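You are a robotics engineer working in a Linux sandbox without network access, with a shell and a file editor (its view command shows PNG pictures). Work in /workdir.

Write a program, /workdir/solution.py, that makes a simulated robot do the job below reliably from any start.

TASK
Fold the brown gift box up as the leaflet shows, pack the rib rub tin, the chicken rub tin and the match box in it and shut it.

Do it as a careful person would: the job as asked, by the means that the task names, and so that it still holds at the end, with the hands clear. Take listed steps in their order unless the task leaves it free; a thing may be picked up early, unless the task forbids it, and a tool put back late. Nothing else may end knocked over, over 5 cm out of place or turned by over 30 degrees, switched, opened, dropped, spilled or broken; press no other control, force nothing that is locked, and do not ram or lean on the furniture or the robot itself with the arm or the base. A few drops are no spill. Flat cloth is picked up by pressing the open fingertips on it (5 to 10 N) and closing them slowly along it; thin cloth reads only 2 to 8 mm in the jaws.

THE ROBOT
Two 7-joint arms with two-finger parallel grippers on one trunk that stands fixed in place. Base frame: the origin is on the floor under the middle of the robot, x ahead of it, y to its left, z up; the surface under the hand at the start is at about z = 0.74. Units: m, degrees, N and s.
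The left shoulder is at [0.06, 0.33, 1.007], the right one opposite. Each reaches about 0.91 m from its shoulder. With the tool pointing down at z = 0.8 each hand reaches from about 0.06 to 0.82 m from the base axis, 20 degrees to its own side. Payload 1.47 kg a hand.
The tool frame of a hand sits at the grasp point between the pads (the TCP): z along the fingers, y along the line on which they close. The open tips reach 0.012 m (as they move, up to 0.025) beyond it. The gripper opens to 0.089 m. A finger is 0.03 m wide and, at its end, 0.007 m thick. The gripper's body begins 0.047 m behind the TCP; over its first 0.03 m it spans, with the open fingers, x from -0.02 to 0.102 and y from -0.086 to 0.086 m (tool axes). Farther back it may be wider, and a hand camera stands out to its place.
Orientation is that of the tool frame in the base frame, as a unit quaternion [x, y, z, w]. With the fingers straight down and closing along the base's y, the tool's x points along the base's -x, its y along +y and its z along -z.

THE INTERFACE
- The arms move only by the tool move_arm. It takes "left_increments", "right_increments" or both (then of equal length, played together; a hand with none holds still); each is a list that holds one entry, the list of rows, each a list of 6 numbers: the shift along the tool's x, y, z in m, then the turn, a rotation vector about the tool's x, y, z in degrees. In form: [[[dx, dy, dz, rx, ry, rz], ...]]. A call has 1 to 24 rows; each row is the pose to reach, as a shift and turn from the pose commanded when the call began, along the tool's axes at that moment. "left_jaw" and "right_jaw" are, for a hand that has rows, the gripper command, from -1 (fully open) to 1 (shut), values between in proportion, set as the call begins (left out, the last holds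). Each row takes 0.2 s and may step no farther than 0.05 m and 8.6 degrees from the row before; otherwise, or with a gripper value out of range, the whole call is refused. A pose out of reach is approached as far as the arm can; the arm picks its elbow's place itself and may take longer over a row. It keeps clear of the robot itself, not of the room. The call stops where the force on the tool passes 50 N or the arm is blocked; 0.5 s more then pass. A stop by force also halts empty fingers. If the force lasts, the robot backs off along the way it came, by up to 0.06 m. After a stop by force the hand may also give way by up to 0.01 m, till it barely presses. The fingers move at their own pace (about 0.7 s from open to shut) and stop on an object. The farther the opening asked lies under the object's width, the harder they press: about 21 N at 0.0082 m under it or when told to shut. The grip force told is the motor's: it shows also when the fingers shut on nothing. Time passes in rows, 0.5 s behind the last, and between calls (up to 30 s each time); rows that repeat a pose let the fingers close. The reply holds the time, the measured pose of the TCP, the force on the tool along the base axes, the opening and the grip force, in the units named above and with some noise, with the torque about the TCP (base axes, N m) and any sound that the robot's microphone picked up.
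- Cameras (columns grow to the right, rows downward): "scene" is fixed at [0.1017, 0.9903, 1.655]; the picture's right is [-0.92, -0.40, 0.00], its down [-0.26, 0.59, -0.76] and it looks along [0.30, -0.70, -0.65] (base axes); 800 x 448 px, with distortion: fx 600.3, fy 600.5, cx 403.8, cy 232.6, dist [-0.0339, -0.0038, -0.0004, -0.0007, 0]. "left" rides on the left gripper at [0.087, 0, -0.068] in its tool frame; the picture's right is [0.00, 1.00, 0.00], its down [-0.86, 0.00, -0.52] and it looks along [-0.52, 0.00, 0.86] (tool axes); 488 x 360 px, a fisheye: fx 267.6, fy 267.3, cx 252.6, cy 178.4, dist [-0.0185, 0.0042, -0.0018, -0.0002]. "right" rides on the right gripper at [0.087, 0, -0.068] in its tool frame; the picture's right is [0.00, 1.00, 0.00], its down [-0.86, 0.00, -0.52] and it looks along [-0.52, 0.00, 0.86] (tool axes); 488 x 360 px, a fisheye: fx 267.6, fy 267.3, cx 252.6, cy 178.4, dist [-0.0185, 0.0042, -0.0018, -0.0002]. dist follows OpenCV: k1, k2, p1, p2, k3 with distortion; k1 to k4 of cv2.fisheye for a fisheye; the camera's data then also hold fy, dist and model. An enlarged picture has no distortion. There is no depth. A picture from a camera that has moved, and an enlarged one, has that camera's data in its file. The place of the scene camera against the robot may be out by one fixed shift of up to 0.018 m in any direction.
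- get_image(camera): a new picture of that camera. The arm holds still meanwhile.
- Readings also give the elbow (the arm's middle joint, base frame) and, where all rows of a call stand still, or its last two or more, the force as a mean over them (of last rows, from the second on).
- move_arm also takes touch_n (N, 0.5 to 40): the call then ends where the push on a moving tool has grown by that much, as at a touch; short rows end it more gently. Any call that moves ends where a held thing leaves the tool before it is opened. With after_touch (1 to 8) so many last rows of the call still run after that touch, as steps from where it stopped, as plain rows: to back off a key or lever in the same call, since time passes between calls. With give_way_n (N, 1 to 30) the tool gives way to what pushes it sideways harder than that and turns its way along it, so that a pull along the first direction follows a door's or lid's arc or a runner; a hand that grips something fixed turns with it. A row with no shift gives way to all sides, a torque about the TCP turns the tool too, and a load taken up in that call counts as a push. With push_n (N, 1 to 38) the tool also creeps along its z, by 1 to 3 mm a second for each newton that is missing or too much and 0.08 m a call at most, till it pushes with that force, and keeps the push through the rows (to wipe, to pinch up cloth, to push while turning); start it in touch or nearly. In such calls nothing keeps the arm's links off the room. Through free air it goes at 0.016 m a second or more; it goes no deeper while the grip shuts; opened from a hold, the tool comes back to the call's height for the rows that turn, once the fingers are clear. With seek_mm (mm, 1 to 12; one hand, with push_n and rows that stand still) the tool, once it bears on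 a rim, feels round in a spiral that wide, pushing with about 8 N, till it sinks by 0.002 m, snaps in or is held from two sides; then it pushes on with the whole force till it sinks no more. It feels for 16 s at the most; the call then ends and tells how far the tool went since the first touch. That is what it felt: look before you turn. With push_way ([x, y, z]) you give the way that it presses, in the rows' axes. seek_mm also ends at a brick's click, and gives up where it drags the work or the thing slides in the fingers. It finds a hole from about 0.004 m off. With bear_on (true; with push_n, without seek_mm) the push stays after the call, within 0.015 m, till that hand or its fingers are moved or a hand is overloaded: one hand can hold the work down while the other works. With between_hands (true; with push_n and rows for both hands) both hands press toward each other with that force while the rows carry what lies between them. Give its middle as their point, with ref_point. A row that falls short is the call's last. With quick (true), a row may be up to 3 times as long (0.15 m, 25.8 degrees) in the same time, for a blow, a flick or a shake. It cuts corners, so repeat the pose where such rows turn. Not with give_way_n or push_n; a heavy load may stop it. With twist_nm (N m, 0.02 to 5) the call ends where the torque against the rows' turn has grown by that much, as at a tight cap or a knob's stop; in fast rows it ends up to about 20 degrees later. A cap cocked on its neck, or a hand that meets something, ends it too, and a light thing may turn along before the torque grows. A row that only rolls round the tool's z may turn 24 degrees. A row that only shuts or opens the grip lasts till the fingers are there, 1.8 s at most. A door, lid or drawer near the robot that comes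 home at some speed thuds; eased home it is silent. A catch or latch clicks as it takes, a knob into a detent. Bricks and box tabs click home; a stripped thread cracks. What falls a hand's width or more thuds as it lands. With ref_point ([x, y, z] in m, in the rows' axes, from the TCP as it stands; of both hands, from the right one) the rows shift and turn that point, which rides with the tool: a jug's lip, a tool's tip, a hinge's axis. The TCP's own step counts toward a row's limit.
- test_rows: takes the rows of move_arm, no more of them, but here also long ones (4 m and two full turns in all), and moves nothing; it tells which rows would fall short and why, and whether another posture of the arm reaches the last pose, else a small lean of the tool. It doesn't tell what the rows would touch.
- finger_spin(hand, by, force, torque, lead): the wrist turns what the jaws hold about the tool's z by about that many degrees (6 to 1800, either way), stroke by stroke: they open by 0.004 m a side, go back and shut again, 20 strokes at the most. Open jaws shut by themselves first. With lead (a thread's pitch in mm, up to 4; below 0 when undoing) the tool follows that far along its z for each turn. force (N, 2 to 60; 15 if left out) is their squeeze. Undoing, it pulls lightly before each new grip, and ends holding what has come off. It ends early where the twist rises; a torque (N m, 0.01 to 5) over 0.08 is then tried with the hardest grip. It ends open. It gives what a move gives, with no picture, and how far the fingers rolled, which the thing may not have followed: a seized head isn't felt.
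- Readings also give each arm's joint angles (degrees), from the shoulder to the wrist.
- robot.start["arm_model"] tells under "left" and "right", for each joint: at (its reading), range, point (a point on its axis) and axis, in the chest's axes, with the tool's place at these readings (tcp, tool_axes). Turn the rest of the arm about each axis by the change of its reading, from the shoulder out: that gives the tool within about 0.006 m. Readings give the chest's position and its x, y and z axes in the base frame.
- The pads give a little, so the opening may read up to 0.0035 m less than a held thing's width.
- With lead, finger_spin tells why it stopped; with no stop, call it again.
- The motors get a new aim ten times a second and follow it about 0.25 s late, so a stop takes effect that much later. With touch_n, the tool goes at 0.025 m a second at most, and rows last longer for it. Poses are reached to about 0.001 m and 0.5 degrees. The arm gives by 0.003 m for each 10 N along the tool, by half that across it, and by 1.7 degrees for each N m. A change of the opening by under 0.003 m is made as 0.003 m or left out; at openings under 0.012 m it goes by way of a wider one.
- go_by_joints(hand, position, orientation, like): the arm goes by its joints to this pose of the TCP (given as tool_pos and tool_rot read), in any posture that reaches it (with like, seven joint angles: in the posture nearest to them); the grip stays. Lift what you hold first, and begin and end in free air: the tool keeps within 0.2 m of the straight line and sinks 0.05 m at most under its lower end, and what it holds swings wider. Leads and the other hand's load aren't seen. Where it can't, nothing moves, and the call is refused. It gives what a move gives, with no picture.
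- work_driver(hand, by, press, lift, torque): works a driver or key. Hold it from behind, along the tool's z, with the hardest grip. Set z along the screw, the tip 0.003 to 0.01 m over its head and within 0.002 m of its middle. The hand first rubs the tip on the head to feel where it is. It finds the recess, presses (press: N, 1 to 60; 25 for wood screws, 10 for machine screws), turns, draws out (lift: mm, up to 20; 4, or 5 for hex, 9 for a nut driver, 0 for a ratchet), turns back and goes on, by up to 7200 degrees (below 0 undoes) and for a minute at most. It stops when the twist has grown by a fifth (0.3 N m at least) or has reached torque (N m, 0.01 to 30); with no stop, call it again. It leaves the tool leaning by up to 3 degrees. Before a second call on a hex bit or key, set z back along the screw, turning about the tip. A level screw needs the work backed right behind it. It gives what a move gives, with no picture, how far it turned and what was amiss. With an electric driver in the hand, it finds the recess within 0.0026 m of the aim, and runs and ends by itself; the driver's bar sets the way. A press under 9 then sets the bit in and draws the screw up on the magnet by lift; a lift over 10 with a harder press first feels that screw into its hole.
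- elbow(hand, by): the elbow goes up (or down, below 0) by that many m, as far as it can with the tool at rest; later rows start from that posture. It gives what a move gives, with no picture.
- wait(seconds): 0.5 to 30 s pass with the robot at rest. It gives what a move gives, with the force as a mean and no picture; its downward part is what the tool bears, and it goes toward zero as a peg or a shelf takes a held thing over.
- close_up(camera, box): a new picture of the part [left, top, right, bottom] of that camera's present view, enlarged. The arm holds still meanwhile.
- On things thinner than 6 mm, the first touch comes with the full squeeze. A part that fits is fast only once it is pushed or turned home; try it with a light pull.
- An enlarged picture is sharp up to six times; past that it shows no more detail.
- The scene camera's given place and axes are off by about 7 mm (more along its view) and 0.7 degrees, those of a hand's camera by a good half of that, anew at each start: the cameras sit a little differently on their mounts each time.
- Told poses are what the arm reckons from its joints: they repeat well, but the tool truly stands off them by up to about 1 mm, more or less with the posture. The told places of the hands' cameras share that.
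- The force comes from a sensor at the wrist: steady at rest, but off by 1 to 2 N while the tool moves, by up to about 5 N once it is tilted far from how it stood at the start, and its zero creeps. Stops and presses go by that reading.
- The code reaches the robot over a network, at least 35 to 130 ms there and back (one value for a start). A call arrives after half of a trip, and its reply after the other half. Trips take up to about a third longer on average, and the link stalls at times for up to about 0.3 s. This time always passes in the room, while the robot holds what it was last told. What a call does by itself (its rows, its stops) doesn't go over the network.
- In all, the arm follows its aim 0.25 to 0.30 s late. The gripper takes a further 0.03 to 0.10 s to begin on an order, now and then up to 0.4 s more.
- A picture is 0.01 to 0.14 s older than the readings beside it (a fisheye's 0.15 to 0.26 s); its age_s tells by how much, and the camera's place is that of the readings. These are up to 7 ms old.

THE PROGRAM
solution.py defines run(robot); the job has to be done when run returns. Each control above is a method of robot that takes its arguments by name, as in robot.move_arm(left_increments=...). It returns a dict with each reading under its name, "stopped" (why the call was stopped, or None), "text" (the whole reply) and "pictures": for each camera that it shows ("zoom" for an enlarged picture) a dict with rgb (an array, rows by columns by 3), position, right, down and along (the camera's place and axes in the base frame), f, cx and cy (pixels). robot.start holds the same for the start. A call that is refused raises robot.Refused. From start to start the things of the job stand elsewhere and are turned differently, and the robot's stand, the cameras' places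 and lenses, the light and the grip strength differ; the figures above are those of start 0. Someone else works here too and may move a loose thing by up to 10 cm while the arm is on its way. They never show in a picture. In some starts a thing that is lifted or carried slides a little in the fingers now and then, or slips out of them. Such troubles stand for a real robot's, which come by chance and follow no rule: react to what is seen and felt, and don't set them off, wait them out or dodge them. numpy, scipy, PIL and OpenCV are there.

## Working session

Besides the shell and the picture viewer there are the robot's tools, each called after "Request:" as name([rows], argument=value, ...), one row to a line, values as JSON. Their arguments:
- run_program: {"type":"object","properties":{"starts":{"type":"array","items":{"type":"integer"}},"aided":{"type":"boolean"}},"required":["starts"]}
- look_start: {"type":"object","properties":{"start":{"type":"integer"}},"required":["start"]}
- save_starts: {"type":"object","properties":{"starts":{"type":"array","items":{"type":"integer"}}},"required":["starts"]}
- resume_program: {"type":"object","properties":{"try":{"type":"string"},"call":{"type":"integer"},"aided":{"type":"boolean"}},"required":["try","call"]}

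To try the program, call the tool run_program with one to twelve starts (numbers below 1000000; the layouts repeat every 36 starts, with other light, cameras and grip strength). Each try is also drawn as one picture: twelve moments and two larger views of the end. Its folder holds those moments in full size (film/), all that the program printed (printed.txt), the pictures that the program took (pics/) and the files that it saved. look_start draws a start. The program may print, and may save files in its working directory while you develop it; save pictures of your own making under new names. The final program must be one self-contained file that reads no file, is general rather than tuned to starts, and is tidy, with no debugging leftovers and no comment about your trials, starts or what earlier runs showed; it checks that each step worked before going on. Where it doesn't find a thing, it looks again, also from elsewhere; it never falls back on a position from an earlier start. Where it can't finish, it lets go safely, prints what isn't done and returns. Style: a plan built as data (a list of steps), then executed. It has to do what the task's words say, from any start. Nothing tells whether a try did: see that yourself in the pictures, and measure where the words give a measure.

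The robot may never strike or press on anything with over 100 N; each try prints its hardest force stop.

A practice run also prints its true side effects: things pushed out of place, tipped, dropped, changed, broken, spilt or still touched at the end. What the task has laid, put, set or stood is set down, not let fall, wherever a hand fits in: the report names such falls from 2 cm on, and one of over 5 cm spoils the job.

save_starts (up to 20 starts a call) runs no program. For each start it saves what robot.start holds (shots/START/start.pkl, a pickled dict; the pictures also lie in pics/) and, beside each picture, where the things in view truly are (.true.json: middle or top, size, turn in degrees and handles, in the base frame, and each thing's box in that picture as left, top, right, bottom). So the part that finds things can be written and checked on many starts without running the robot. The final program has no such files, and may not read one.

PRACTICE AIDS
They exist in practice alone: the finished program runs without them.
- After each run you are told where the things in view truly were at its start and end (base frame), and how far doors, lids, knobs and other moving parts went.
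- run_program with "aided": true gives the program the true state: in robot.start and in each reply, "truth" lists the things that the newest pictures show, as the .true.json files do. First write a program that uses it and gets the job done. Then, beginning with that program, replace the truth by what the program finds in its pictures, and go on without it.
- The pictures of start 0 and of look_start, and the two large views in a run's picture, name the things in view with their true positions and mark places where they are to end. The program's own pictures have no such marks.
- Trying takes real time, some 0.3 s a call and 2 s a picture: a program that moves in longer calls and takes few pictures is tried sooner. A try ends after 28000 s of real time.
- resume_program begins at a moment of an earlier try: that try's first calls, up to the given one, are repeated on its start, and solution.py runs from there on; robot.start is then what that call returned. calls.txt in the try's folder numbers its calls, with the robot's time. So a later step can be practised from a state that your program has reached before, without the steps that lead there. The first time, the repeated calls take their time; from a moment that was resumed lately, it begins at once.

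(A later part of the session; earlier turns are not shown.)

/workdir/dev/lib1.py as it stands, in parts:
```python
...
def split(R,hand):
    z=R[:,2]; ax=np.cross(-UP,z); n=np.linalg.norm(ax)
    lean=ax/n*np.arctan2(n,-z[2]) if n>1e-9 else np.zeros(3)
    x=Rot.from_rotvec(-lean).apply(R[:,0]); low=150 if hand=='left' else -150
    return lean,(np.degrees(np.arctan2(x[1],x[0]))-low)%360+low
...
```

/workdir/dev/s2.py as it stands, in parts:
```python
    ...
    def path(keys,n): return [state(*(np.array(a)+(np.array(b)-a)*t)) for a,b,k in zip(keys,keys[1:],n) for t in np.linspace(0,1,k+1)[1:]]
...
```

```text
start 206: the program ran to its end; ended at 577 s after 345 calls; force stops 0; side effects: none; picture: runs/073_start206/film.png
truly, at the start (base frame, m): brown gift box middle [0.424, -0.085, 0.741], turned -95.0 degrees; rib rub tin middle [0.359, -0.442, 0.748], turned 83.0 degrees; brown gift box inside top [0.428, -0.086, 0.743], turned -95.0 degrees; chicken rub tin middle [0.564, -0.36, 0.748], turned -38.0 degrees; match box middle [0.371, 0.321, 0.748], turned 35.0 degrees; brown gift box left outer wall middle [0.437, 0.059, 0.741], turned to 0.0 degrees (shut 90.0, open 0.0); brown gift box left wall top middle [0.441, 0.099, 0.741], turned to 0.0 degrees (shut 90.0, open 0.0); brown gift box left inner wall middle [0.444, 0.138, 0.741], turned to 0.0 degrees (shut 90.0, open 0.0); brown gift box left back ear middle [0.538, 0.04, 0.741], turned to 0.0 degrees (shut 90.0, open 0.0); brown gift box left front ear middle [0.335, 0.058, 0.741], turned to -0.0 degrees (shut 90.0, open 0.0); brown gift box back wall middle [0.527, -0.095, 0.741], turned to -0.0 degrees (shut 90.0, open 0.0); brown gift box left lid wing middle [0.64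, 0.02, 0.741], turned to 0.0 degrees (shut 90.0, open 0.0); brown gift box front wall middle [0.322, -0.076, 0.741], turned to 0.0 degrees (shut 90.0, open 0.0); brown gift box right inner wall middle [0.404, -0.309, 0.741], turned to 0.0 degrees (shut 90.0, open 0.0); brown gift box right wall top middle [0.407, -0.27, 0.741], turned to 0.0 degrees (shut 90.0, open 0.0); brown gift box right outer wall middle [0.411, -0.23, 0.741], turned to -0.0 degrees (shut 90.0, open 0.0)
truly, at the end (base frame, m): brown gift box left wall top middle [0.477, 0.106, 0.815], turned to 88.2 degrees (shut 90.0, open 0.0); brown gift box right wall top middle [0.478, -0.104, 0.815], turned to 87.6 degrees (shut 90.0, open 0.0); brown gift box left outer wall middle [0.477, 0.11, 0.778], turned to 89.6 degrees (shut 90.0, open 0.0); brown gift box left lid wing middle [0.477, 0.099, 0.786], turned to 89.2 degrees (shut 90.0, open 0.0); brown gift box right outer wall middle [0.478, -0.107, 0.778], turned to 89.6 degrees (shut 90.0, open 0.0); brown gift box right lid wing middle [0.478, -0.096, 0.786], turned to 89.2 degrees (shut 90.0, open 0.0); brown gift box left inner wall middle [0.477, 0.103, 0.779], turned to 91.2 degrees (shut 90.0, open 0.0); brown gift box right inner wall middle [0.478, -0.1, 0.779], turned to 91.8 degrees (shut 90.0, open 0.0); brown gift box front wall middle [0.41, 0.001, 0.778], turned to 89.3 degrees (shut 90.0, open 0.0); brown gift box lid middle [0.478, 0.001, 0.813], turned to 90.0 degrees (shut 90.0, open 0.0); brown gift box back wall middle [0.543, 0.001, 0.778], turned to 91.0 degrees (shut 90.0, open 0.0)
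truly, parts that move: brown gift box left outer wall turns from 90 (shut) to 0 (open) degrees: 0 at the start, -0.2 to 90.3 on the way, 89.6 at the end; brown gift box left wall top turns from 90 (shut) to 0 (open) degrees: 0 at the start, 0 to 99.4 on the way, 88.2 at the end; brown gift box left inner wall turns from 90 (shut) to 0 (open) degrees: 0 at the start, 0 to 107.9 on the way, 91.2 at the end; brown gift box left back ear turns from 90 (shut) to 0 (open) degrees: 0 at the start, -4.8 to 166.6 on the way, 89.6 at the end; brown gift box left front ear turns from 90 (shut) to 0 (open) degrees: -0 at the start, -1 to 172 on the way, 89.6 at the end; brown gift box back wall turns from 90 (shut) to 0 (open) degrees: -0 at the start, -0 to 91.1 on the way, 91 at the end; brown gift box left lid wing turns from 90 (shut) to 0 (open) degrees: 0 at the start, -0.2 to 166.9 on the way, 89.2 at the end; brown gift box front wall turns from 90 (shut) to 0 (open) degrees: 0 at the start, 0 to 91.5 on the way, 89.3 at the end
The box is folded, packed and shut.

start 207: the program ran to its end; ended at 571 s after 337 calls; force stops 0; side effects: none; picture: runs/073_start207/film.png
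truly, at the start (base frame, m): brown gift box middle [0.368, 0.007, 0.741], turned -99.0 degrees; rib rub tin middle [0.357, -0.435, 0.748], turned -63.0 degrees; brown gift box inside top [0.372, 0.007, 0.743], turned -99.0 degrees; chicken rub tin middle [0.654, -0.258, 0.748], turned -59.0 degrees; match box middle [0.491, 0.308, 0.748], turned 164.0 degrees; brown gift box right inner wall middle [0.333, -0.214, 0.741], turned to 0.0 degrees (shut 90.0, open 0.0); brown gift box left outer wall middle [0.39, 0.151, 0.741], turned to 0.0 degrees (shut 90.0, open 0.0); brown gift box right wall top middle [0.339, -0.175, 0.741], turned to 0.0 degrees (shut 90.0, open 0.0); brown gift box left wall top middle [0.396, 0.19, 0.741], turned to 0.0 degrees (shut 90.0, open 0.0); brown gift box left front ear middle [0.288, 0.156, 0.741], turned to -0.0 degrees (shut 90.0, open 0.0); brown gift box right outer wall middle [0.345, -0.136, 0.741], turned to -0.0 degrees (shut 90.0, open 0.0); brown gift box right back ear middle [0.447, -0.142, 0.741], turned to 0.0 degrees (shut 90.0, open 0.0); brown gift box left back ear middle [0.489, 0.125, 0.741], turned to 0.0 degrees (shut 90.0, open 0.0); brown gift box left inner wall middle [0.402, 0.229, 0.741], turned to 0.0 degrees (shut 90.0, open 0.0); brown gift box front wall middle [0.266, 0.023, 0.741], turned to 0.0 degrees (shut 90.0, open 0.0); brown gift box back wall middle [0.47, -0.008, 0.741], turned to -0.0 degrees (shut 90.0, open 0.0)
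truly, at the end (base frame, m): brown gift box left wall top middle [0.479, 0.106, 0.815], turned to 86.7 degrees (shut 90.0, open 0.0); brown gift box right wall top middle [0.48, -0.104, 0.815], turned to 87.3 degrees (shut 90.0, open 0.0); brown gift box left outer wall middle [0.479, 0.109, 0.778], turned to 89.6 degrees (shut 90.0, open 0.0); brown gift box left lid wing middle [0.479, 0.098, 0.785], turned to 89.2 degrees (shut 90.0, open 0.0); brown gift box right outer wall middle [0.48, -0.108, 0.778], turned to 89.6 degrees (shut 90.0, open 0.0); brown gift box right lid wing middle [0.48, -0.097, 0.785], turned to 89.2 degrees (shut 90.0, open 0.0); brown gift box left inner wall middle [0.479, 0.102, 0.779], turned to 92.8 degrees (shut 90.0, open 0.0); brown gift box right inner wall middle [0.48, -0.101, 0.779], turned to 92.2 degrees (shut 90.0, open 0.0); brown gift box front wall middle [0.412, 0.001, 0.778], turned to 89.3 degrees (shut 90.0, open 0.0); brown gift box tuck flap middle [0.415, 0.001, 0.779], turned to 89.4 degrees (shut 90.0, open 0.0); brown gift box lid middle [0.48, 0.001, 0.813], turned to 90.3 degrees (shut 90.0, open 0.0); brown gift box back wall middle [0.545, 0.001, 0.778], turned to 91.0 degrees (shut 90.0, open 0.0)
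truly, parts that move: brown gift box right inner wall turns from 90 (shut) to 0 (open) degrees: 0 at the start, 0 to 109.9 on the way, 92.2 at the end; brown gift box left outer wall turns from 90 (shut) to 0 (open) degrees: 0 at the start, 0 to 90.3 on the way, 89.6 at the end; brown gift box right wall top turns from 90 (shut) to 0 (open) degrees: 0 at the start, 0 to 99.8 on the way, 87.3 at the end; brown gift box left wall top turns from 90 (shut) to 0 (open) degrees: 0 at the start, 0 to 99.7 on the way, 86.7 at the end; brown gift box left front ear turns from 90 (shut) to 0 (open) degrees: -0 at the start, -1 to 172 on the way, 89.6 at the end; brown gift box right outer wall turns from 90 (shut) to 0 (open) degrees: -0 at the start, -0 to 90.3 on the way, 89.6 at the end; brown gift box right back ear turns from 90 (shut) to 0 (open) degrees: 0 at the start, -1 to 171.6 on the way, 89.6 at the end; brown gift box left back ear turns from 90 (shut) to 0 (open) degrees: 0 at the start, -5.3 to 162.1 on the way, 89.6 at the end
The box is folded, packed and shut.

start 208: the program ran to its end; ended at 584 s after 346 calls; force stops 0; side effects: none; picture: runs/073_start208/film.png
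truly, at the start (base frame, m): brown gift box middle [0.418, 0.101, 0.741], turned -76.0 degrees; rib rub tin middle [0.35, -0.205, 0.748], turned 141.0 degrees; brown gift box inside top [0.422, 0.102, 0.743], turned -76.0 degrees; chicken rub tin middle [0.566, -0.269, 0.748], turned 12.0 degrees; match box middle [0.412, 0.515, 0.748], turned 3.0 degrees; brown gift box right inner wall middle [0.473, -0.116, 0.741], turned to 0.0 degrees (shut 90.0, open 0.0); brown gift box right wall top middle [0.463, -0.078, 0.741], turned to 0.0 degrees (shut 90.0, open 0.0); brown gift box right outer wall middle [0.453, -0.04, 0.741], turned to -0.0 degrees (shut 90.0, open 0.0); brown gift box right back ear middle [0.55, -0.005, 0.741], turned to 0.0 degrees (shut 90.0, open 0.0); brown gift box right front ear middle [0.352, -0.055, 0.741], turned to -0.0 degrees (shut 90.0, open 0.0); brown gift box left outer wall middle [0.383, 0.242, 0.741], turned to 0.0 degrees (shut 90.0, open 0.0); brown gift box right lid wing middle [0.648, 0.03, 0.741], turned to 0.0 degrees (shut 90.0, open 0.0); brown gift box left back ear middle [0.484, 0.257, 0.741], turned to 0.0 degrees (shut 90.0, open 0.0); brown gift box left wall top middle [0.373, 0.28, 0.741], turned to 0.0 degrees (shut 90.0, open 0.0); brown gift box back wall middle [0.518, 0.126, 0.741], turned to -0.0 degrees (shut 90.0, open 0.0); brown gift box left inner wall middle [0.364, 0.319, 0.741], turned to 0.0 degrees (shut 90.0, open 0.0)
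truly, at the end (base frame, m): brown gift box left wall top middle [0.48, 0.104, 0.815], turned to 87.3 degrees (shut 90.0, open 0.0); brown gift box right wall top middle [0.481, -0.106, 0.815], turned to 86.9 degrees (shut 90.0, open 0.0); brown gift box left outer wall middle [0.48, 0.107, 0.778], turned to 89.6 degrees (shut 90.0, open 0.0); brown gift box right lid wing middle [0.481, -0.099, 0.786], turned to 89.2 degrees (shut 90.0, open 0.0); brown gift box left lid wing middle [0.48, 0.096, 0.786], turned to 89.2 degrees (shut 90.0, open 0.0); brown gift box right outer wall middle [0.481, -0.11, 0.778], turned to 89.6 degrees (shut 90.0, open 0.0); brown gift box right inner wall middle [0.481, -0.103, 0.779], turned to 92.5 degrees (shut 90.0, open 0.0); brown gift box left inner wall middle [0.48, 0.1, 0.779], turned to 92.1 degrees (shut 90.0, open 0.0); brown gift box front wall middle [0.413, -0.002, 0.778], turned to 89.3 degrees (shut 90.0, open 0.0); brown gift box lid middle [0.48, -0.001, 0.813], turned to 89.9 degrees (shut 90.0, open 0.0)
truly, parts that move: brown gift box right inner wall turns from 90 (shut) to 0 (open) degrees: 0 at the start, 0 to 109.4 on the way, 92.5 at the end; brown gift box right wall top turns from 90 (shut) to 0 (open) degrees: 0 at the start, 0 to 99.7 on the way, 86.9 at the end; brown gift box right outer wall turns from 90 (shut) to 0 (open) degrees: -0 at the start, -0 to 90.3 on the way, 89.6 at the end; brown gift box right back ear turns from 90 (shut) to 0 (open) degrees: 0 at the start, -1 to 171.7 on the way, 89.6 at the end; brown gift box right front ear turns from 90 (shut) to 0 (open) degrees: -0 at the start, -0.9 to 172 on the way, 89.6 at the end; brown gift box left outer wall turns from 90 (shut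) to 0 (open) degrees: 0 at the start, 0 to 90.3 on the way, 89.6 at the end; brown gift box right lid wing turns from 90 (shut) to 0 (open) degrees: 0 at the start, 0 to 170.9 on the way, 89.2 at the end; brown gift box left back ear turns from 90 (shut) to 0 (open) degrees: 0 at the start, -4.8 to 163.5 on the way, 89.6 at the end
The box is folded, packed and shut.

start 209: the program ran to its end; ended at 575 s after 328 calls; force stops 0; side effects: none; picture: runs/073_start209/film.png
truly, at the start (base frame, m): brown gift box middle [0.335, 0.004, 0.741], turned -90.0 degrees; rib rub tin middle [0.338, -0.36, 0.748], turned 118.0 degrees; brown gift box inside top [0.339, 0.004, 0.743], turned -90.0 degrees; chicken rub tin middle [0.476, -0.265, 0.748], turned 109.0 degrees; match box middle [0.496, 0.364, 0.748], turned -151.0 degrees; brown gift box left back ear middle [0.438, 0.138, 0.741], turned to 0.0 degrees (shut 90.0, open 0.0); brown gift box left lid wing middle [0.541, 0.127, 0.741], turned to 0.0 degrees (shut 90.0, open 0.0); brown gift box back wall middle [0.439, 0.003, 0.741], turned to -0.0 degrees (shut 90.0, open 0.0); brown gift box left outer wall middle [0.336, 0.149, 0.741], turned to 0.0 degrees (shut 90.0, open 0.0); brown gift box lid middle [0.54, 0.002, 0.741], turned to -0.0 degrees (shut 90.0, open 0.0); brown gift box left wall top middle [0.337, 0.189, 0.741], turned to 0.0 degrees (shut 90.0, open 0.0); brown gift box right inner wall middle [0.334, -0.22, 0.741], turned to 0.0 degrees (shut 90.0, open 0.0); brown gift box left inner wall middle [0.337, 0.228, 0.741], turned to 0.0 degrees (shut 90.0, open 0.0); brown gift box right wall top middle [0.334, -0.181, 0.741], turned to 0.0 degrees (shut 90.0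, open 0.0); brown gift box right back ear middle [0.436, -0.132, 0.741], turned to 0.0 degrees (shut 90.0, open 0.0); brown gift box tuck flap middle [0.638, 0.002, 0.741], turned to -0.0 degrees (shut 90.0, open 0.0)
truly, at the end (base frame, m): brown gift box left wall top middle [0.477, 0.106, 0.815], turned to 87.9 degrees (shut 90.0, open 0.0); brown gift box right wall top middle [0.478, -0.105, 0.815], turned to 87.1 degrees (shut 90.0, open 0.0); brown gift box left lid wing middle [0.477, 0.098, 0.786], turned to 89.2 degrees (shut 90.0, open 0.0); brown gift box left outer wall middle [0.477, 0.109, 0.778], turned to 89.6 degrees (shut 90.0, open 0.0); brown gift box right outer wall middle [0.478, -0.108, 0.778], turned to 89.6 degrees (shut 90.0, open 0.0); brown gift box right lid wing middle [0.477, -0.097, 0.786], turned to 89.2 degrees (shut 90.0, open 0.0); brown gift box left inner wall middle [0.477, 0.102, 0.779], turned to 91.5 degrees (shut 90.0, open 0.0); brown gift box right inner wall middle [0.478, -0.101, 0.779], turned to 92.3 degrees (shut 90.0, open 0.0); brown gift box front wall middle [0.41, 0.0, 0.778], turned to 89.3 degrees (shut 90.0, open 0.0); brown gift box lid middle [0.477, 0.001, 0.813], turned to 89.9 degrees (shut 90.0, open 0.0)
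truly, parts that move: brown gift box left back ear turns from 90 (shut) to 0 (open) degrees: 0 at the start, -3.6 to 165.6 on the way, 89.6 at the end; brown gift box left lid wing turns from 90 (shut) to 0 (open) degrees: 0 at the start, -0.9 to 168.6 on the way, 89.2 at the end; brown gift box back wall turns from 90 (shut) to 0 (open) degrees: -0 at the start, -0 to 91 on the way, 91 at the end; brown gift box left outer wall turns from 90 (shut) to 0 (open) degrees: 0 at the start, -0.1 to 90.3 on the way, 89.6 at the end; brown gift box lid turns from 90 (shut) to 0 (open) degrees: -0 at the start, -5 to 89.9 on the way, 89.9 at the end; brown gift box left wall top turns from 90 (shut) to 0 (open) degrees: 0 at the start, 0 to 99.6 on the way, 87.9 at the end; brown gift box right inner wall turns from 90 (shut) to 0 (open) degrees: 0 at the start, 0 to 108.9 on the way, 92.3 at the end; brown gift box left inner wall turns from 90 (shut) to 0 (open) degrees: 0 at the start, 0 to 108.4 on the way, 91.5 at the end
The box is folded, packed and shut.

start 210: the program ran to its end; ended at 593 s after 358 calls; force stops 0; side effects: none; picture: runs/073_start210/film.png
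truly, at the start (base frame, m): brown gift box middle [0.421, 0.055, 0.741], turned -128.0 degrees; rib rub tin middle [0.488, -0.408, 0.748], turned 164.0 degrees; brown gift box inside top [0.424, 0.053, 0.743], turned -128.0 degrees; chicken rub tin middle [0.314, -0.27, 0.748], turned 10.0 degrees; match box middle [0.361, 0.353, 0.748], turned -9.0 degrees; brown gift box right back ear middle [0.418, -0.114, 0.741], turned to 0.0 degrees (shut 90.0, open 0.0); brown gift box right lid wing middle [0.507, -0.169, 0.741], turned to 0.0 degrees (shut 90.0, open 0.0); brown gift box left outer wall middle [0.509, 0.17, 0.741], turned to 0.0 degrees (shut 90.0, open 0.0); brown gift box left front ear middle [0.423, 0.224, 0.741], turned to -0.0 degrees (shut 90.0, open 0.0); brown gift box front wall middle [0.339, 0.118, 0.741], turned to 0.0 degrees (shut 90.0, open 0.0); brown gift box left wall top middle [0.534, 0.201, 0.741], turned to 0.0 degrees (shut 90.0, open 0.0); brown gift box right wall top middle [0.308, -0.091, 0.741], turned to 0.0 degrees (shut 90.0, open 0.0); brown gift box right outer wall middle [0.332, -0.06, 0.741], turned to -0.0 degrees (shut 90.0, open 0.0); brown gift box right inner wall middle [0.284, -0.122, 0.741], turned to 0.0 degrees (shut 90.0, open 0.0); brown gift box left inner wall middle [0.558, 0.232, 0.741], turned to 0.0 degrees (shut 90.0, open 0.0); brown gift box left back ear middle [0.584, 0.1, 0.741], turned to 0.0 degrees (shut 90.0, open 0.0)
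truly, at the end (base frame, m): brown gift box left wall top middle [0.475, 0.106, 0.815], turned to 87.2 degrees (shut 90.0, open 0.0); brown gift box right wall top middle [0.474, -0.105, 0.815], turned to 87.6 degrees (shut 90.0, open 0.0); brown gift box left lid wing middle [0.475, 0.098, 0.786], turned to 89.2 degrees (shut 90.0, open 0.0); brown gift box right lid wing middle [0.474, -0.097, 0.786], turned to 89.2 degrees (shut 90.0, open 0.0); brown gift box right outer wall middle [0.474, -0.108, 0.778], turned to 89.6 degrees (shut 90.0, open 0.0); brown gift box left outer wall middle [0.475, 0.109, 0.778], turned to 89.6 degrees (shut 90.0, open 0.0); brown gift box left inner wall middle [0.475, 0.102, 0.779], turned to 92.3 degrees (shut 90.0, open 0.0); brown gift box right inner wall middle [0.474, -0.101, 0.779], turned to 91.8 degrees (shut 90.0, open 0.0); brown gift box front wall middle [0.408, 0.001, 0.778], turned to 89.3 degrees (shut 90.0, open 0.0); brown gift box lid middle [0.475, 0.001, 0.814], turned to 89.8 degrees (shut 90.0, open 0.0); brown gift box back wall middle [0.541, 0.001, 0.778], turned to 91.0 degrees (shut 90.0, open 0.0)
truly, parts that move: brown gift box right back ear turns from 90 (shut) to 0 (open) degrees: 0 at the start, -1 to 169.1 on the way, 89.6 at the end; brown gift box right lid wing turns from 90 (shut) to 0 (open) degrees: 0 at the start, 0 to 167 on the way, 89.2 at the end; brown gift box left outer wall turns from 90 (shut) to 0 (open) degrees: 0 at the start, -0.1 to 90.3 on the way, 89.6 at the end; brown gift box left front ear turns from 90 (shut) to 0 (open) degrees: -0 at the start, -1 to 172 on the way, 89.6 at the end; brown gift box front wall turns from 90 (shut) to 0 (open) degrees: 0 at the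 start, 0 to 91.3 on the way, 89.3 at the end; brown gift box left wall top turns from 90 (shut) to 0 (open) degrees: 0 at the start, 0 to 99.7 on the way, 87.2 at the end; brown gift box right wall top turns from 90 (shut) to 0 (open) degrees: 0 at the start, 0 to 99.4 on the way, 87.6 at the end; brown gift box right outer wall turns from 90 (shut) to 0 (open) degrees: -0 at the start, -0 to 90.3 on the way, 89.6 at the end
The box is folded, packed and shut.

start 211: the program ran to its end; ended at 658 s after 393 calls; force stops 0; side effects: none; picture: runs/073_start211/film.png
truly, at the start (base frame, m): brown gift box middle [0.524, 0.003, 0.741], turned -61.0 degrees; rib rub tin middle [0.431, -0.243, 0.748], turned 158.0 degrees; brown gift box inside top [0.527, 0.005, 0.743], turned -61.0 degrees; chicken rub tin middle [0.575, -0.365, 0.748], turned 172.0 degrees; match box middle [0.46, 0.326, 0.748], turned 138.0 degrees; brown gift box right front ear middle [0.499, -0.165, 0.741], turned to -0.0 degrees (shut 90.0, open 0.0); brown gift box left wall top middle [0.435, 0.165, 0.741], turned to 0.0 degrees (shut 90.0, open 0.0); brown gift box left outer wall middle [0.454, 0.13, 0.741], turned to 0.0 degrees (shut 90.0, open 0.0); brown gift box left inner wall middle [0.417, 0.2, 0.741], turned to 0.0 degrees (shut 90.0, open 0.0); brown gift box left front ear middle [0.37, 0.073, 0.741], turned to -0.0 degrees (shut 90.0, open 0.0); brown gift box left back ear middle [0.549, 0.17, 0.741], turned to 0.0 degrees (shut 90.0, open 0.0); brown gift box right wall top middle [0.612, -0.16, 0.741], turned to 0.0 degrees (shut 90.0, open 0.0); brown gift box right outer wall middle [0.593, -0.125, 0.741], turned to -0.0 degrees (shut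 90.0, open 0.0); brown gift box right inner wall middle [0.631, -0.194, 0.741], turned to 0.0 degrees (shut 90.0, open 0.0); brown gift box front wall middle [0.434, -0.046, 0.741], turned to 0.0 degrees (shut 90.0, open 0.0); brown gift box back wall middle [0.614, 0.052, 0.741], turned to -0.0 degrees (shut 90.0, open 0.0)
truly, at the end (base frame, m): brown gift box left wall top middle [0.474, 0.105, 0.815], turned to 88.0 degrees (shut 90.0, open 0.0); brown gift box right wall top middle [0.474, -0.105, 0.815], turned to 88.4 degrees (shut 90.0, open 0.0); brown gift box left outer wall middle [0.474, 0.108, 0.778], turned to 89.6 degrees (shut 90.0, open 0.0); brown gift box left lid wing middle [0.474, 0.097, 0.786], turned to 89.2 degrees (shut 90.0, open 0.0); brown gift box right outer wall middle [0.474, -0.109, 0.778], turned to 89.6 degrees (shut 90.0, open 0.0); brown gift box right lid wing middle [0.474, -0.097, 0.786], turned to 89.2 degrees (shut 90.0, open 0.0); brown gift box left inner wall middle [0.474, 0.101, 0.779], turned to 91.4 degrees (shut 90.0, open 0.0); brown gift box right inner wall middle [0.474, -0.101, 0.779], turned to 91.1 degrees (shut 90.0, open 0.0); brown gift box front wall middle [0.407, 0.0, 0.778], turned to 89.3 degrees (shut 90.0, open 0.0); brown gift box lid middle [0.475, 0.0, 0.813], turned to 90.0 degrees (shut 90.0, open 0.0); brown gift box back wall middle [0.54, 0.0, 0.778], turned to 91.0 degrees (shut 90.0, open 0.0)
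truly, parts that move: brown gift box right front ear turns from 90 (shut) to 0 (open) degrees: -0 at the start, -1 to 172 on the way, 89.6 at the end; brown gift box left wall top turns from 90 (shut) to 0 (open) degrees: 0 at the start, 0 to 99.7 on the way, 88 at the end; brown gift box left outer wall turns from 90 (shut) to 0 (open) degrees: 0 at the start, 0 to 90.3 on the way, 89.6 at the end; brown gift box left inner wall turns from 90 (shut) to 0 (open) degrees: 0 at the start, 0 to 109.3 on the way, 91.4 at the end; brown gift box left front ear turns from 90 (shut) to 0 (open) degrees: -0 at the start, -1 to 172 on the way, 89.6 at the end; brown gift box left back ear turns from 90 (shut) to 0 (open) degrees: 0 at the start, -4.6 to 164.1 on the way, 89.6 at the end; brown gift box right wall top turns from 90 (shut) to 0 (open) degrees: 0 at the start, 0 to 99.6 on the way, 88.4 at the end; brown gift box right outer wall turns from 90 (shut) to 0 (open) degrees: -0 at the start, -0.6 to 90.3 on the way, 89.6 at the end
Could not bring the blank to the table's edge: the right hand lost its hold.
Could not bring the blank to the table's edge: the right hand lost its hold.
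The box is folded, packed and shut.
```

```bash
cd /workdir && md5sum solution.py && ls runs | tail -20 && ls runs/073_start204 runs/073_start204/film runs/073_start204/pics | head -120
```

```text
190ad6eaa53630169cf6590845b38247  solution.py
071_start188
071_start189
071_start190
071_start191
072_start177
072_start178
072_start183
072_start190
073_start200
073_start201
073_start202
073_start203
073_start204
073_start205
073_start206
073_start207
073_start208
073_start209
073_start210
073_start211
runs/073_start204:
calls.txt
film
film.png
pics
printed.txt
solution.py

runs/073_start204/film:
00_0s.png
01_37s.png
02_62s.png
03_98s.png
04_145s.png
05_181s.png
06_256s.png
07_316s.png
08_438s.png
09_602s.png
10_673s.png
11_752s.png

runs/073_start204/pics:
000_left.json
000_left.png
000_right.json
000_right.png
000_scene.json
000_scene.png
006_left.json
006_left.png
007_right.json
007_right.png
010_left.json
010_left.png
011_right.json
011_right.png
015_left.json
015_left.png
016_right.json
016_right.png
019_left.json
019_left.png
020_right.json
020_right.png
024_right.json
024_right.png
038_left.json
038_left.png
052_left.json
052_left.png
053_right.json
053_right.png
066_left.json
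066_left.png
067_right.json
067_right.png
079_left.json
079_left.png
080_right.json
080_right.png
084_right.json
084_right.png
097_left.json
097_left.png
098_right.json
098_right.png
111_left.json
111_left.png
112_right.json
112_right.png
123_left.json
123_left.png
124_right.json
124_right.png
128_right.json
128_right.png
140_left.json
140_left.png
141_right.json
141_right.png
151_left.json
151_left.png
152_right.json
152_right.png
162_left.json
162_left.png
163_right.json
163_right.png
174_left.json
174_left.png
175_right.json
175_right.png
184_left.json
184_left.png
185_right.json
185_right.png
205_left.json
205_left.png
206_right.json
206_right.png
221_left.json
221_left.png
222_right.json
222_right.png
227_left.json
227_left.png
228_right.json
228_right.png
243_left.json
243_left.png
244_right.json
244_right.png
252_left.json
252_left.png
253_right.json
253_right.png
261_left.json
261_left.png
262_right.json
```

View /workdir/runs/073_start204/film.png

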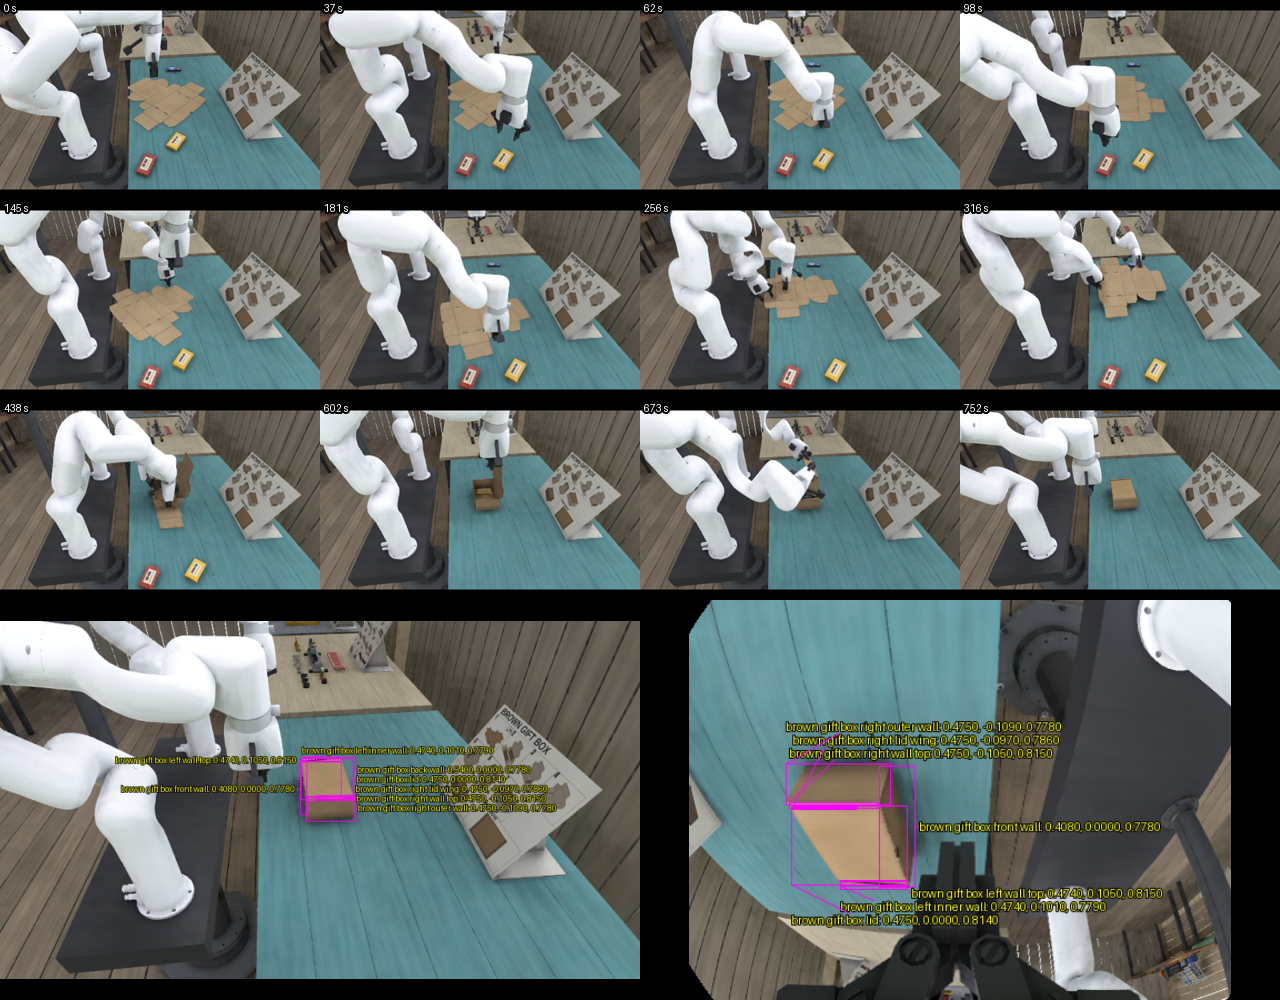

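```bash
cd /workdir && cat runs/073_start204/printed.txt | head -60; grep -n "get_image" runs/073_start204/calls.txt | tail -40; grep -n "def \|^[A-Z_]* =" solution.py | sed -n 1,260p
```

```text
Could not raise the back wall: the left hand did not get hold of the lid's wing.
The box is folded, packed and shut.
266:266 450.8 s get_image
272:272 462.0 s get_image
273:273 462.2 s get_image
288:288 488.9 s get_image
289:289 489.1 s get_image
295:295 500.2 s get_image
296:296 500.4 s get_image
311:311 524.4 s get_image
312:312 524.5 s get_image
315:315 530.0 s get_image
321:321 541.1 s get_image
322:322 541.3 s get_image
333:333 564.5 s get_image
334:334 564.6 s get_image
337:337 569.8 s get_image
343:343 581.0 s get_image
344:344 581.1 s get_image
355:355 603.7 s get_image
356:356 603.8 s get_image
359:359 608.1 s get_image
366:366 620.9 s get_image
367:367 621.1 s get_image
375:375 638.7 s get_image
376:376 638.8 s get_image
381:381 645.9 s get_image
382:382 646.0 s get_image
386:386 653.9 s get_image
387:387 654.0 s get_image
396:396 669.6 s get_image
397:397 669.7 s get_image
405:405 682.6 s get_image
406:406 682.7 s get_image
415:415 699.8 s get_image
416:416 699.9 s get_image
421:421 706.8 s get_image
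422:422 706.9 s get_image
434:434 733.1 s get_image
435:435 733.2 s get_image
444:444 751.5 s get_image
445:445 751.6 s get_image
14:TABLE = 0.74
15:UP = np.array([0.0, 0.0, 1.0])
16:HANDS = ('left', 'right')
17:SIDE = {'left': -1, 'right': 1}
18:OTHER = {'left': 'right', 'right': 'left'}
19:WIDE = 0.0889
26:def require(condition, otherwise):
33:def sin(angle):
37:def cos(angle):
41:def wrap(angle, period=360):
45:def unit(vector):
50:def rot(axis, angle):
54:def pointing(z, x):
61:def down(angle):
66:def bearing(R):
71:def steps(first, last, size):
75:def tween(keys, counts):
84:    def shifted(self, by):
87:    def back(self, by):
90:    def toward(self, other, share):
94:    def gap(self, other):
98:    def near(self, other, distance, angle):
102:def tip(point, R, opening=0.0, aside=0.0):
109:def on_corner(point, R):
114:def pad(point, R, opening, way, behind=0.0):
124:    def __init__(self, outline, thickness, parent=None, crease=(0, 0), axis=(1, 0)):
138:CARD = 2.8
141:def gift_box():
143:    def both(half):
174:    def __init__(self, plates, c, R, angles=()):
179:    def yaw(self):
182:    def angle(self, name):
185:    def bent(self, angles=(), **more):
188:    def moved(self, by):
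191:    def laid(self, place, yaw):
195:    def carried(self, start, end):
200:    def swung(self, point, axis, angle):
204:    def grounded(self):
207:    def frame(self, name):
217:    def P(self, x, y, z=CARD / 2, on=None):
222:    def V(self, x, y, z, on=None):
226:    def rim(self):
235:    def rings(self, rim):
239:    def pinch(self, on, x, y, inward, camera):
244:def block(length, width, height):
249:BLANK = Thing(gift_box(), [0, 0, TABLE], np.eye(3))
251:ITEMS = {
261:TONES = {'table': (0, 0), 'card': (0.53, -0.25), 'red': (1.0, -0.05), 'yellow': (0.5, -0.68),
263:CELL = 0.004
264:GRID = np.stack(np.meshgrid(np.arange(0, 1.2, CELL), np.arange(-0.8, 0.8, CELL), [TABLE], indexing='ij'), -1)[:, :, 0]
271:    def score(self):
274:    def sound(self, least):
278:def sample(image, pixels, how=cv2.INTER_LINEAR):
282:def cell_of(points):
287:def footprint(thing, margin=0.0):
295:def clearance(cells):
303:    def __init__(self, hand, picture, mount):
316:    def camera(self):
321:    def project(self, points):
330:    def shows(self, pixels):
333:    def cover(self, thing):
341:    def outline(self, thing):
354:    def bare(self, thing):
360:    def borders(self, pixels, normals, reach, inner):
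379:def fit(views, guess, inner, bends=(), slack=(0.02, 10), reaches=(24, 16, 10, 6, 4, 3, 3), calibrate=False):
389:    def state(x):
396:    def across(x, outlines):
421:def table_map(views, colour, height=0.0):
433:def find_edge(views):
450:def find_blank(views, edge):
466:def best_of(fits):
470:def find_box(views, guess, ways, edge):
475:    def settle(start):
479:    def settle_any(start):
494:def left_behind(views, before, after, edge):
504:def patches(cells):
512:def fit_item(views, guess):
516:def find_item(views, name, region):
526:def find_packed(views, name, box):
542:POSTURES = {
559:GIVE = 0.00045  # m by which an arm yields for each newton
562:def paced(start, ways, step, turn):
574:def increment(start, pose):
582:    def __init__(self, robot):
590:    def pose(self, hand):
594:    def opening(self, hand):
597:    def force(self, hand):
600:    def call(self, control, **arguments):
608:    def check_holds(self):
614:    def reached(self, row, distance, angle):
619:    def play(self, rows, jaws, **options):
637:    def move(self, ways, jaws=(), step=0.045, turn=8.4, free=False, **options):
654:    def press(self, hand, way, force, **options):
662:    def bear_down(self, hand, force):
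668:    def go(self, hand, pose, posture, tries=3):
680:    def grip(self, jaws):
683:    def has(self, hand, width, leeway, what):
688:    def wait(self, seconds):
691:    def views(self, hands=HANDS):
698:SQUARE = -90  # the box's yaw when its front wall faces the robot
699:PINCHED = 0.0032  # the opening of jaws that are shut on the card
700:WALL = 0.0095  # that of jaws shut on a finished side wall
701:REACH = 0.67  # how far from its shoulder a hand grips from above with ease
702:STROKES = 16
703:LOOKOUTS = (0.47, 0.2), (0.52, 0.33)  # how far ahead and aside the hands stand to look round
704:RISING = [{'back': angle} for angle in range(0, 90, 15)]
705:SHUTTING = [{'lid': lid, 'flap': flap}
708:BACKSTOP = (((190, 110, 130), (-6, 0, -8)), ((70, 110, 80), (-15, -4, -12)),
711:HANDLES = np.array([((222, -62), (0, -1), (-115, 65)), ((-222, 62), (0, 1), (115, 65)),
720:def rolling(side):
727:def on_front(box, hand='right'):
731:def on_wing(box):
735:def on_flap(box, hand):
739:def over_side(box, hand, x, z, lean, opening=0.0):
746:def turning(box, angle):
758:def dragging(box, shift):
769:def nearer_hand(points):
773:def leaning(spots):
778:def shoulder(hand):
782:def reach(hand, point):
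786:def ease(places):
796:    def __init__(self, robot):
807:    def bench(self):
813:    def watch_post(self, hand):
818:    def stand_by(self, *hands):
823:    def look_round(self):
827:        def above(hand, turn):
840:    def survey(self):
849:    def pictures(self):
856:    def look(self, *ways):
863:    def search_box(self, ways):
872:    def confirm_fold(self, plate, angle):
880:    def confirm_upright(self):
884:    def confirm_still(self, before):
887:    def confirm_shut(self, angle, otherwise):
896:    def draw_back(self, *hands):
908:    def carried(self, hand, box):
913:    def strayed(self, distance, angle):
917:    def slide_home(self, hand):
924:    def take_hold(self, hand, pose, posture, what):
933:    def hold_front(self, hand):
938:    def hold_flap(self, hand):
942:    def hold_ears(self, hand):
949:        def on_ear(wall, along):
952:        def front(wall):
974:    def hold_side(self, hand):
987:    def stand_free(self, *ways):
996:    def hold(self, how, *details):
1002:    def recover(self, ways):
1015:    def leeway(self, spots, span):
1021:    def best_turn(self, box, goal):
1035:    def next_stroke(self, box):
1045:    def stroke(self, spots, force, lean):
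1056:    def bring_to_edge(self):
1071:    def raise_front(self):
1089:    def hook_front(self):
1093:        def hook(angle, depth, gap):
1097:        def on_floor(z):
1114:    def raise_back(self):
1119:        def state(tilt, back, lid, front, way):
1124:        def lead(keys, counts):
1146:    def fold_ear(self, hand, wall):
1153:        def behind(angle, gap=0, height=24):
1169:    def raise_side(self, hand):
1186:    def roll_side(self, hand):
1190:        def fingers(opening, *places):
1193:        def seat(opening, x):
1224:    def grasp(self, name, hand):
1230:    def see_item(self, hand, name):
1237:    def search_item(self, name):
1243:    def pull_nearer(self, name, hand):
1248:        def on_top(height):
1262:    def reach_for(self, name):
1277:    def take(self, name):
1291:    def set_down(self, hand, pose):
1300:    def put_back(self, hand, pose):
1308:    def room_needed(self):
1318:    def make_room(self):
1327:    def free_spot(self, name, needed):
1339:    def set_aside(self, name, spot):
1348:    def in_box(self, x, y, z, opening=0.0):
1352:    def aloft(self, hand):
1356:    def put_in(self, name, place):
1377:    def push_along(self, hand, name, place, end):
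1386:    def pack(self, name, place, end):
1406:    def crease_flap(self):
1415:    def fold_wing(self, hand):
1420:        def behind(angle, gap=0):
1434:    def tuck(self):
1440:        def behind(lid, flap, along, gap=0):
1462:    def press_lid(self):
1465:        def at(z):
1481:FREE = (Job.stand_free,)
1482:EARS = {side: [Step(f'fold the {side} {wall} ear in', Job.fold_ear, (side, wall), (Job.hold_front, OTHER[side]))
1485:PLAN = [
1504:TRIES = 6
1507:def carry_out(job, step):
1525:def run(robot):
```

```bash
cd /workdir && cat > /tmp/mont.py <<'EOF'
import sys,re,glob,os,cv2,numpy as np
run=sys.argv[1]
tiles=[]
for d in sorted(glob.glob(f'runs/{run}_start*')):
    calls=[l.split() for l in open(d+'/calls.txt') if l.strip() and l.split()[0].isdigit()]
    pics=sorted(glob.glob(d+'/pics/*_left.png')+glob.glob(d+'/pics/*_right.png'))
    # the last single right/left picture = the check after the last item was put in
    nums=[int(os.path.basename(p)[:3]) for p in pics]
    singles=[p for p,n in zip(pics,nums) if n-1 not in nums and n+1 not in nums]
    print(d,[os.path.basename(s) for s in singles[-4:]], nums[-1])
    last=int(os.path.basename(singles[-1])[:3])
    after=[p for p,n in zip(pics,nums) if n>last][:2]
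    ims=[cv2.imread(p) for p in after]
    im=np.hstack(ims)
    cv2.putText(im,d[-3:],(10,30),0,1,(0,255,255),2)
    tiles.append(cv2.resize(im,None,fx=.66,fy=.66,interpolation=cv2.INTER_AREA))
while len(tiles)%3: tiles.append(np.zeros_like(tiles[0]))
cv2.imwrite(f'/tmp/mont_{run}.png',np.vstack([np.hstack(tiles[i:i+3]) for i in range(0,len(tiles),3)]))
EOF
python3 /tmp/mont.py 073
```

```text
runs/073_start200 ['024_left.png', '250_right.png', '273_right.png', '298_left.png'] 389
runs/073_start201 ['122_right.png', '243_right.png', '267_right.png', '291_left.png'] 382
runs/073_start202 ['269_right.png', '273_right.png', '296_right.png', '320_left.png'] 411
runs/073_start203 ['359_right.png', '363_right.png', '387_right.png', '411_left.png'] 500
runs/073_start204 ['128_right.png', '360_right.png', '384_right.png', '407_left.png'] 497
runs/073_start205 ['038_right.png', '254_right.png', '278_right.png', '301_left.png'] 391
runs/073_start206 ['038_left.png', '253_right.png', '277_right.png', '301_left.png'] 391
runs/073_start207 ['038_right.png', '245_right.png', '269_right.png', '292_left.png'] 383
runs/073_start208 ['183_right.png', '253_right.png', '276_right.png', '300_left.png'] 392
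runs/073_start209 ['038_right.png', '234_right.png', '258_right.png', '281_left.png'] 373
runs/073_start210 ['038_right.png', '264_right.png', '289_right.png', '314_left.png'] 405
runs/073_start211 ['084_right.png', '302_right.png', '326_right.png', '351_left.png'] 441
```

View /tmp/mont_073.png

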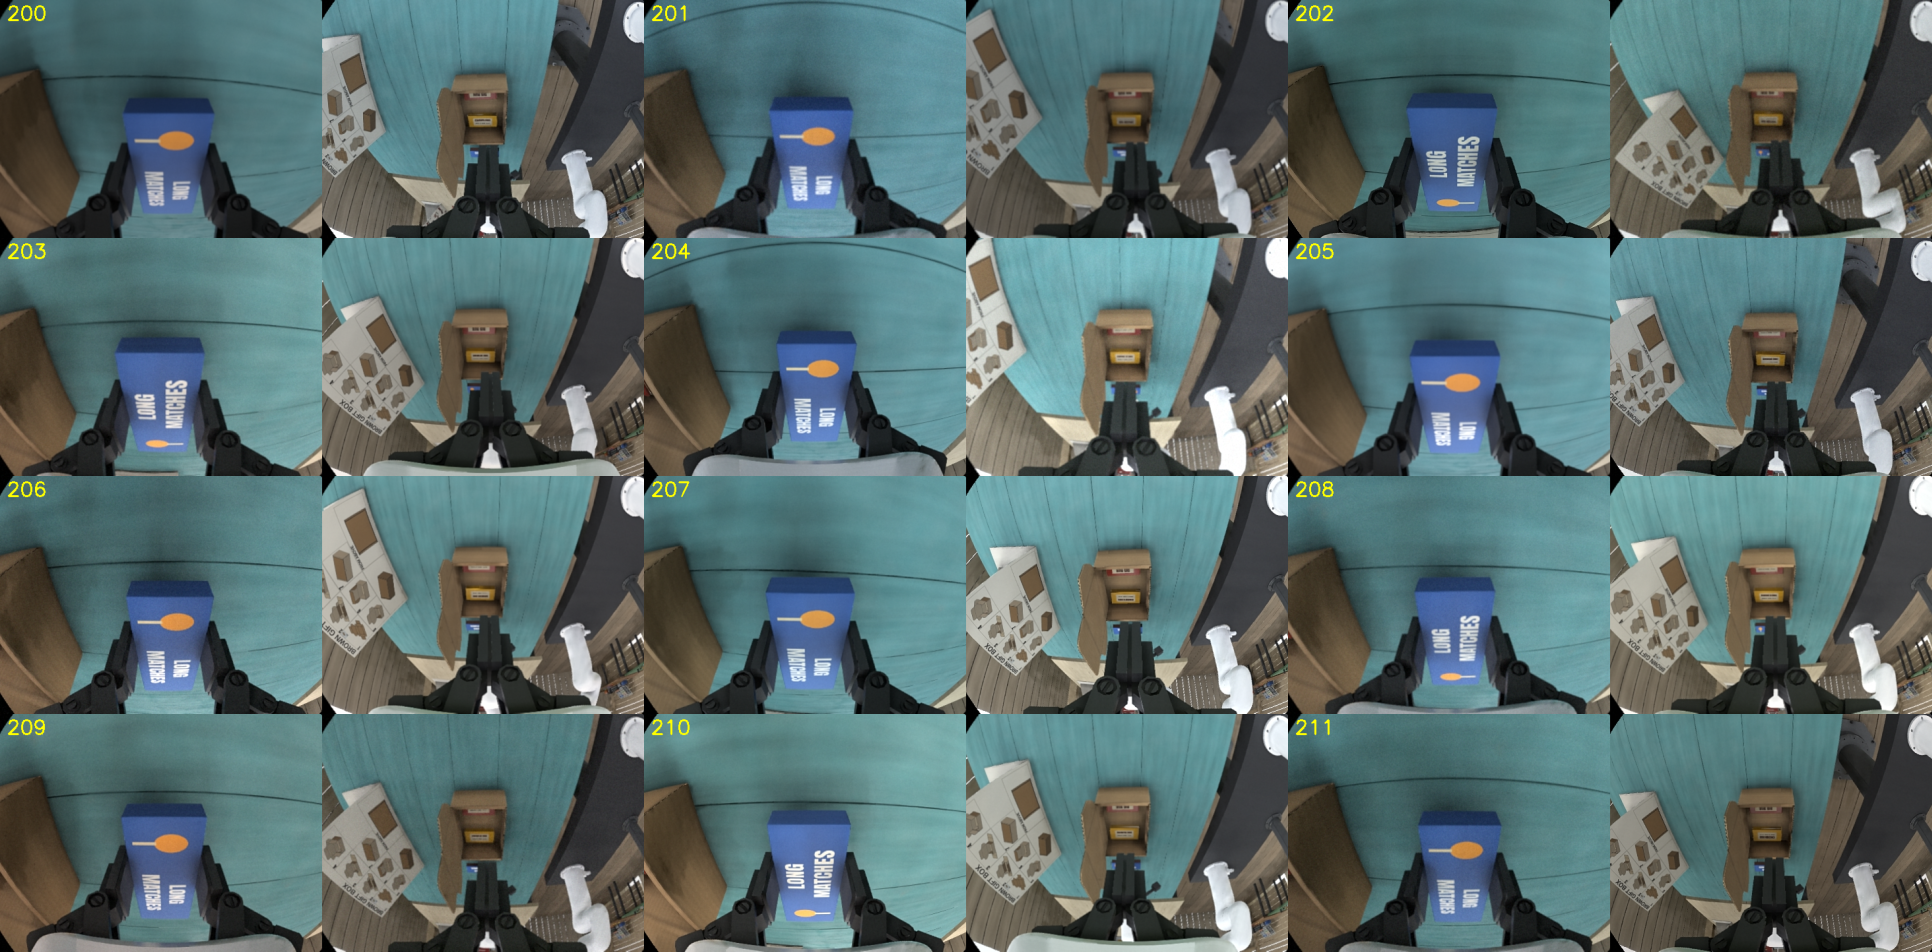

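```bash
cd /workdir && sed -i 's/after=\[p for p,n in zip(pics,nums) if n>last\]\[:2\]/after=[p for p,n in zip(pics,nums) if n>last][2:4]/; s/ims=\[cv2.imread(p) for p in after\]/ims=[cv2.resize(cv2.imread(p)[70:270,130:370],None,fx=2,fy=2,interpolation=cv2.INTER_CUBIC) for p in after]/' /tmp/mont.py && python3 /tmp/mont.py 073 >/dev/null
```

```text
(no output)
```

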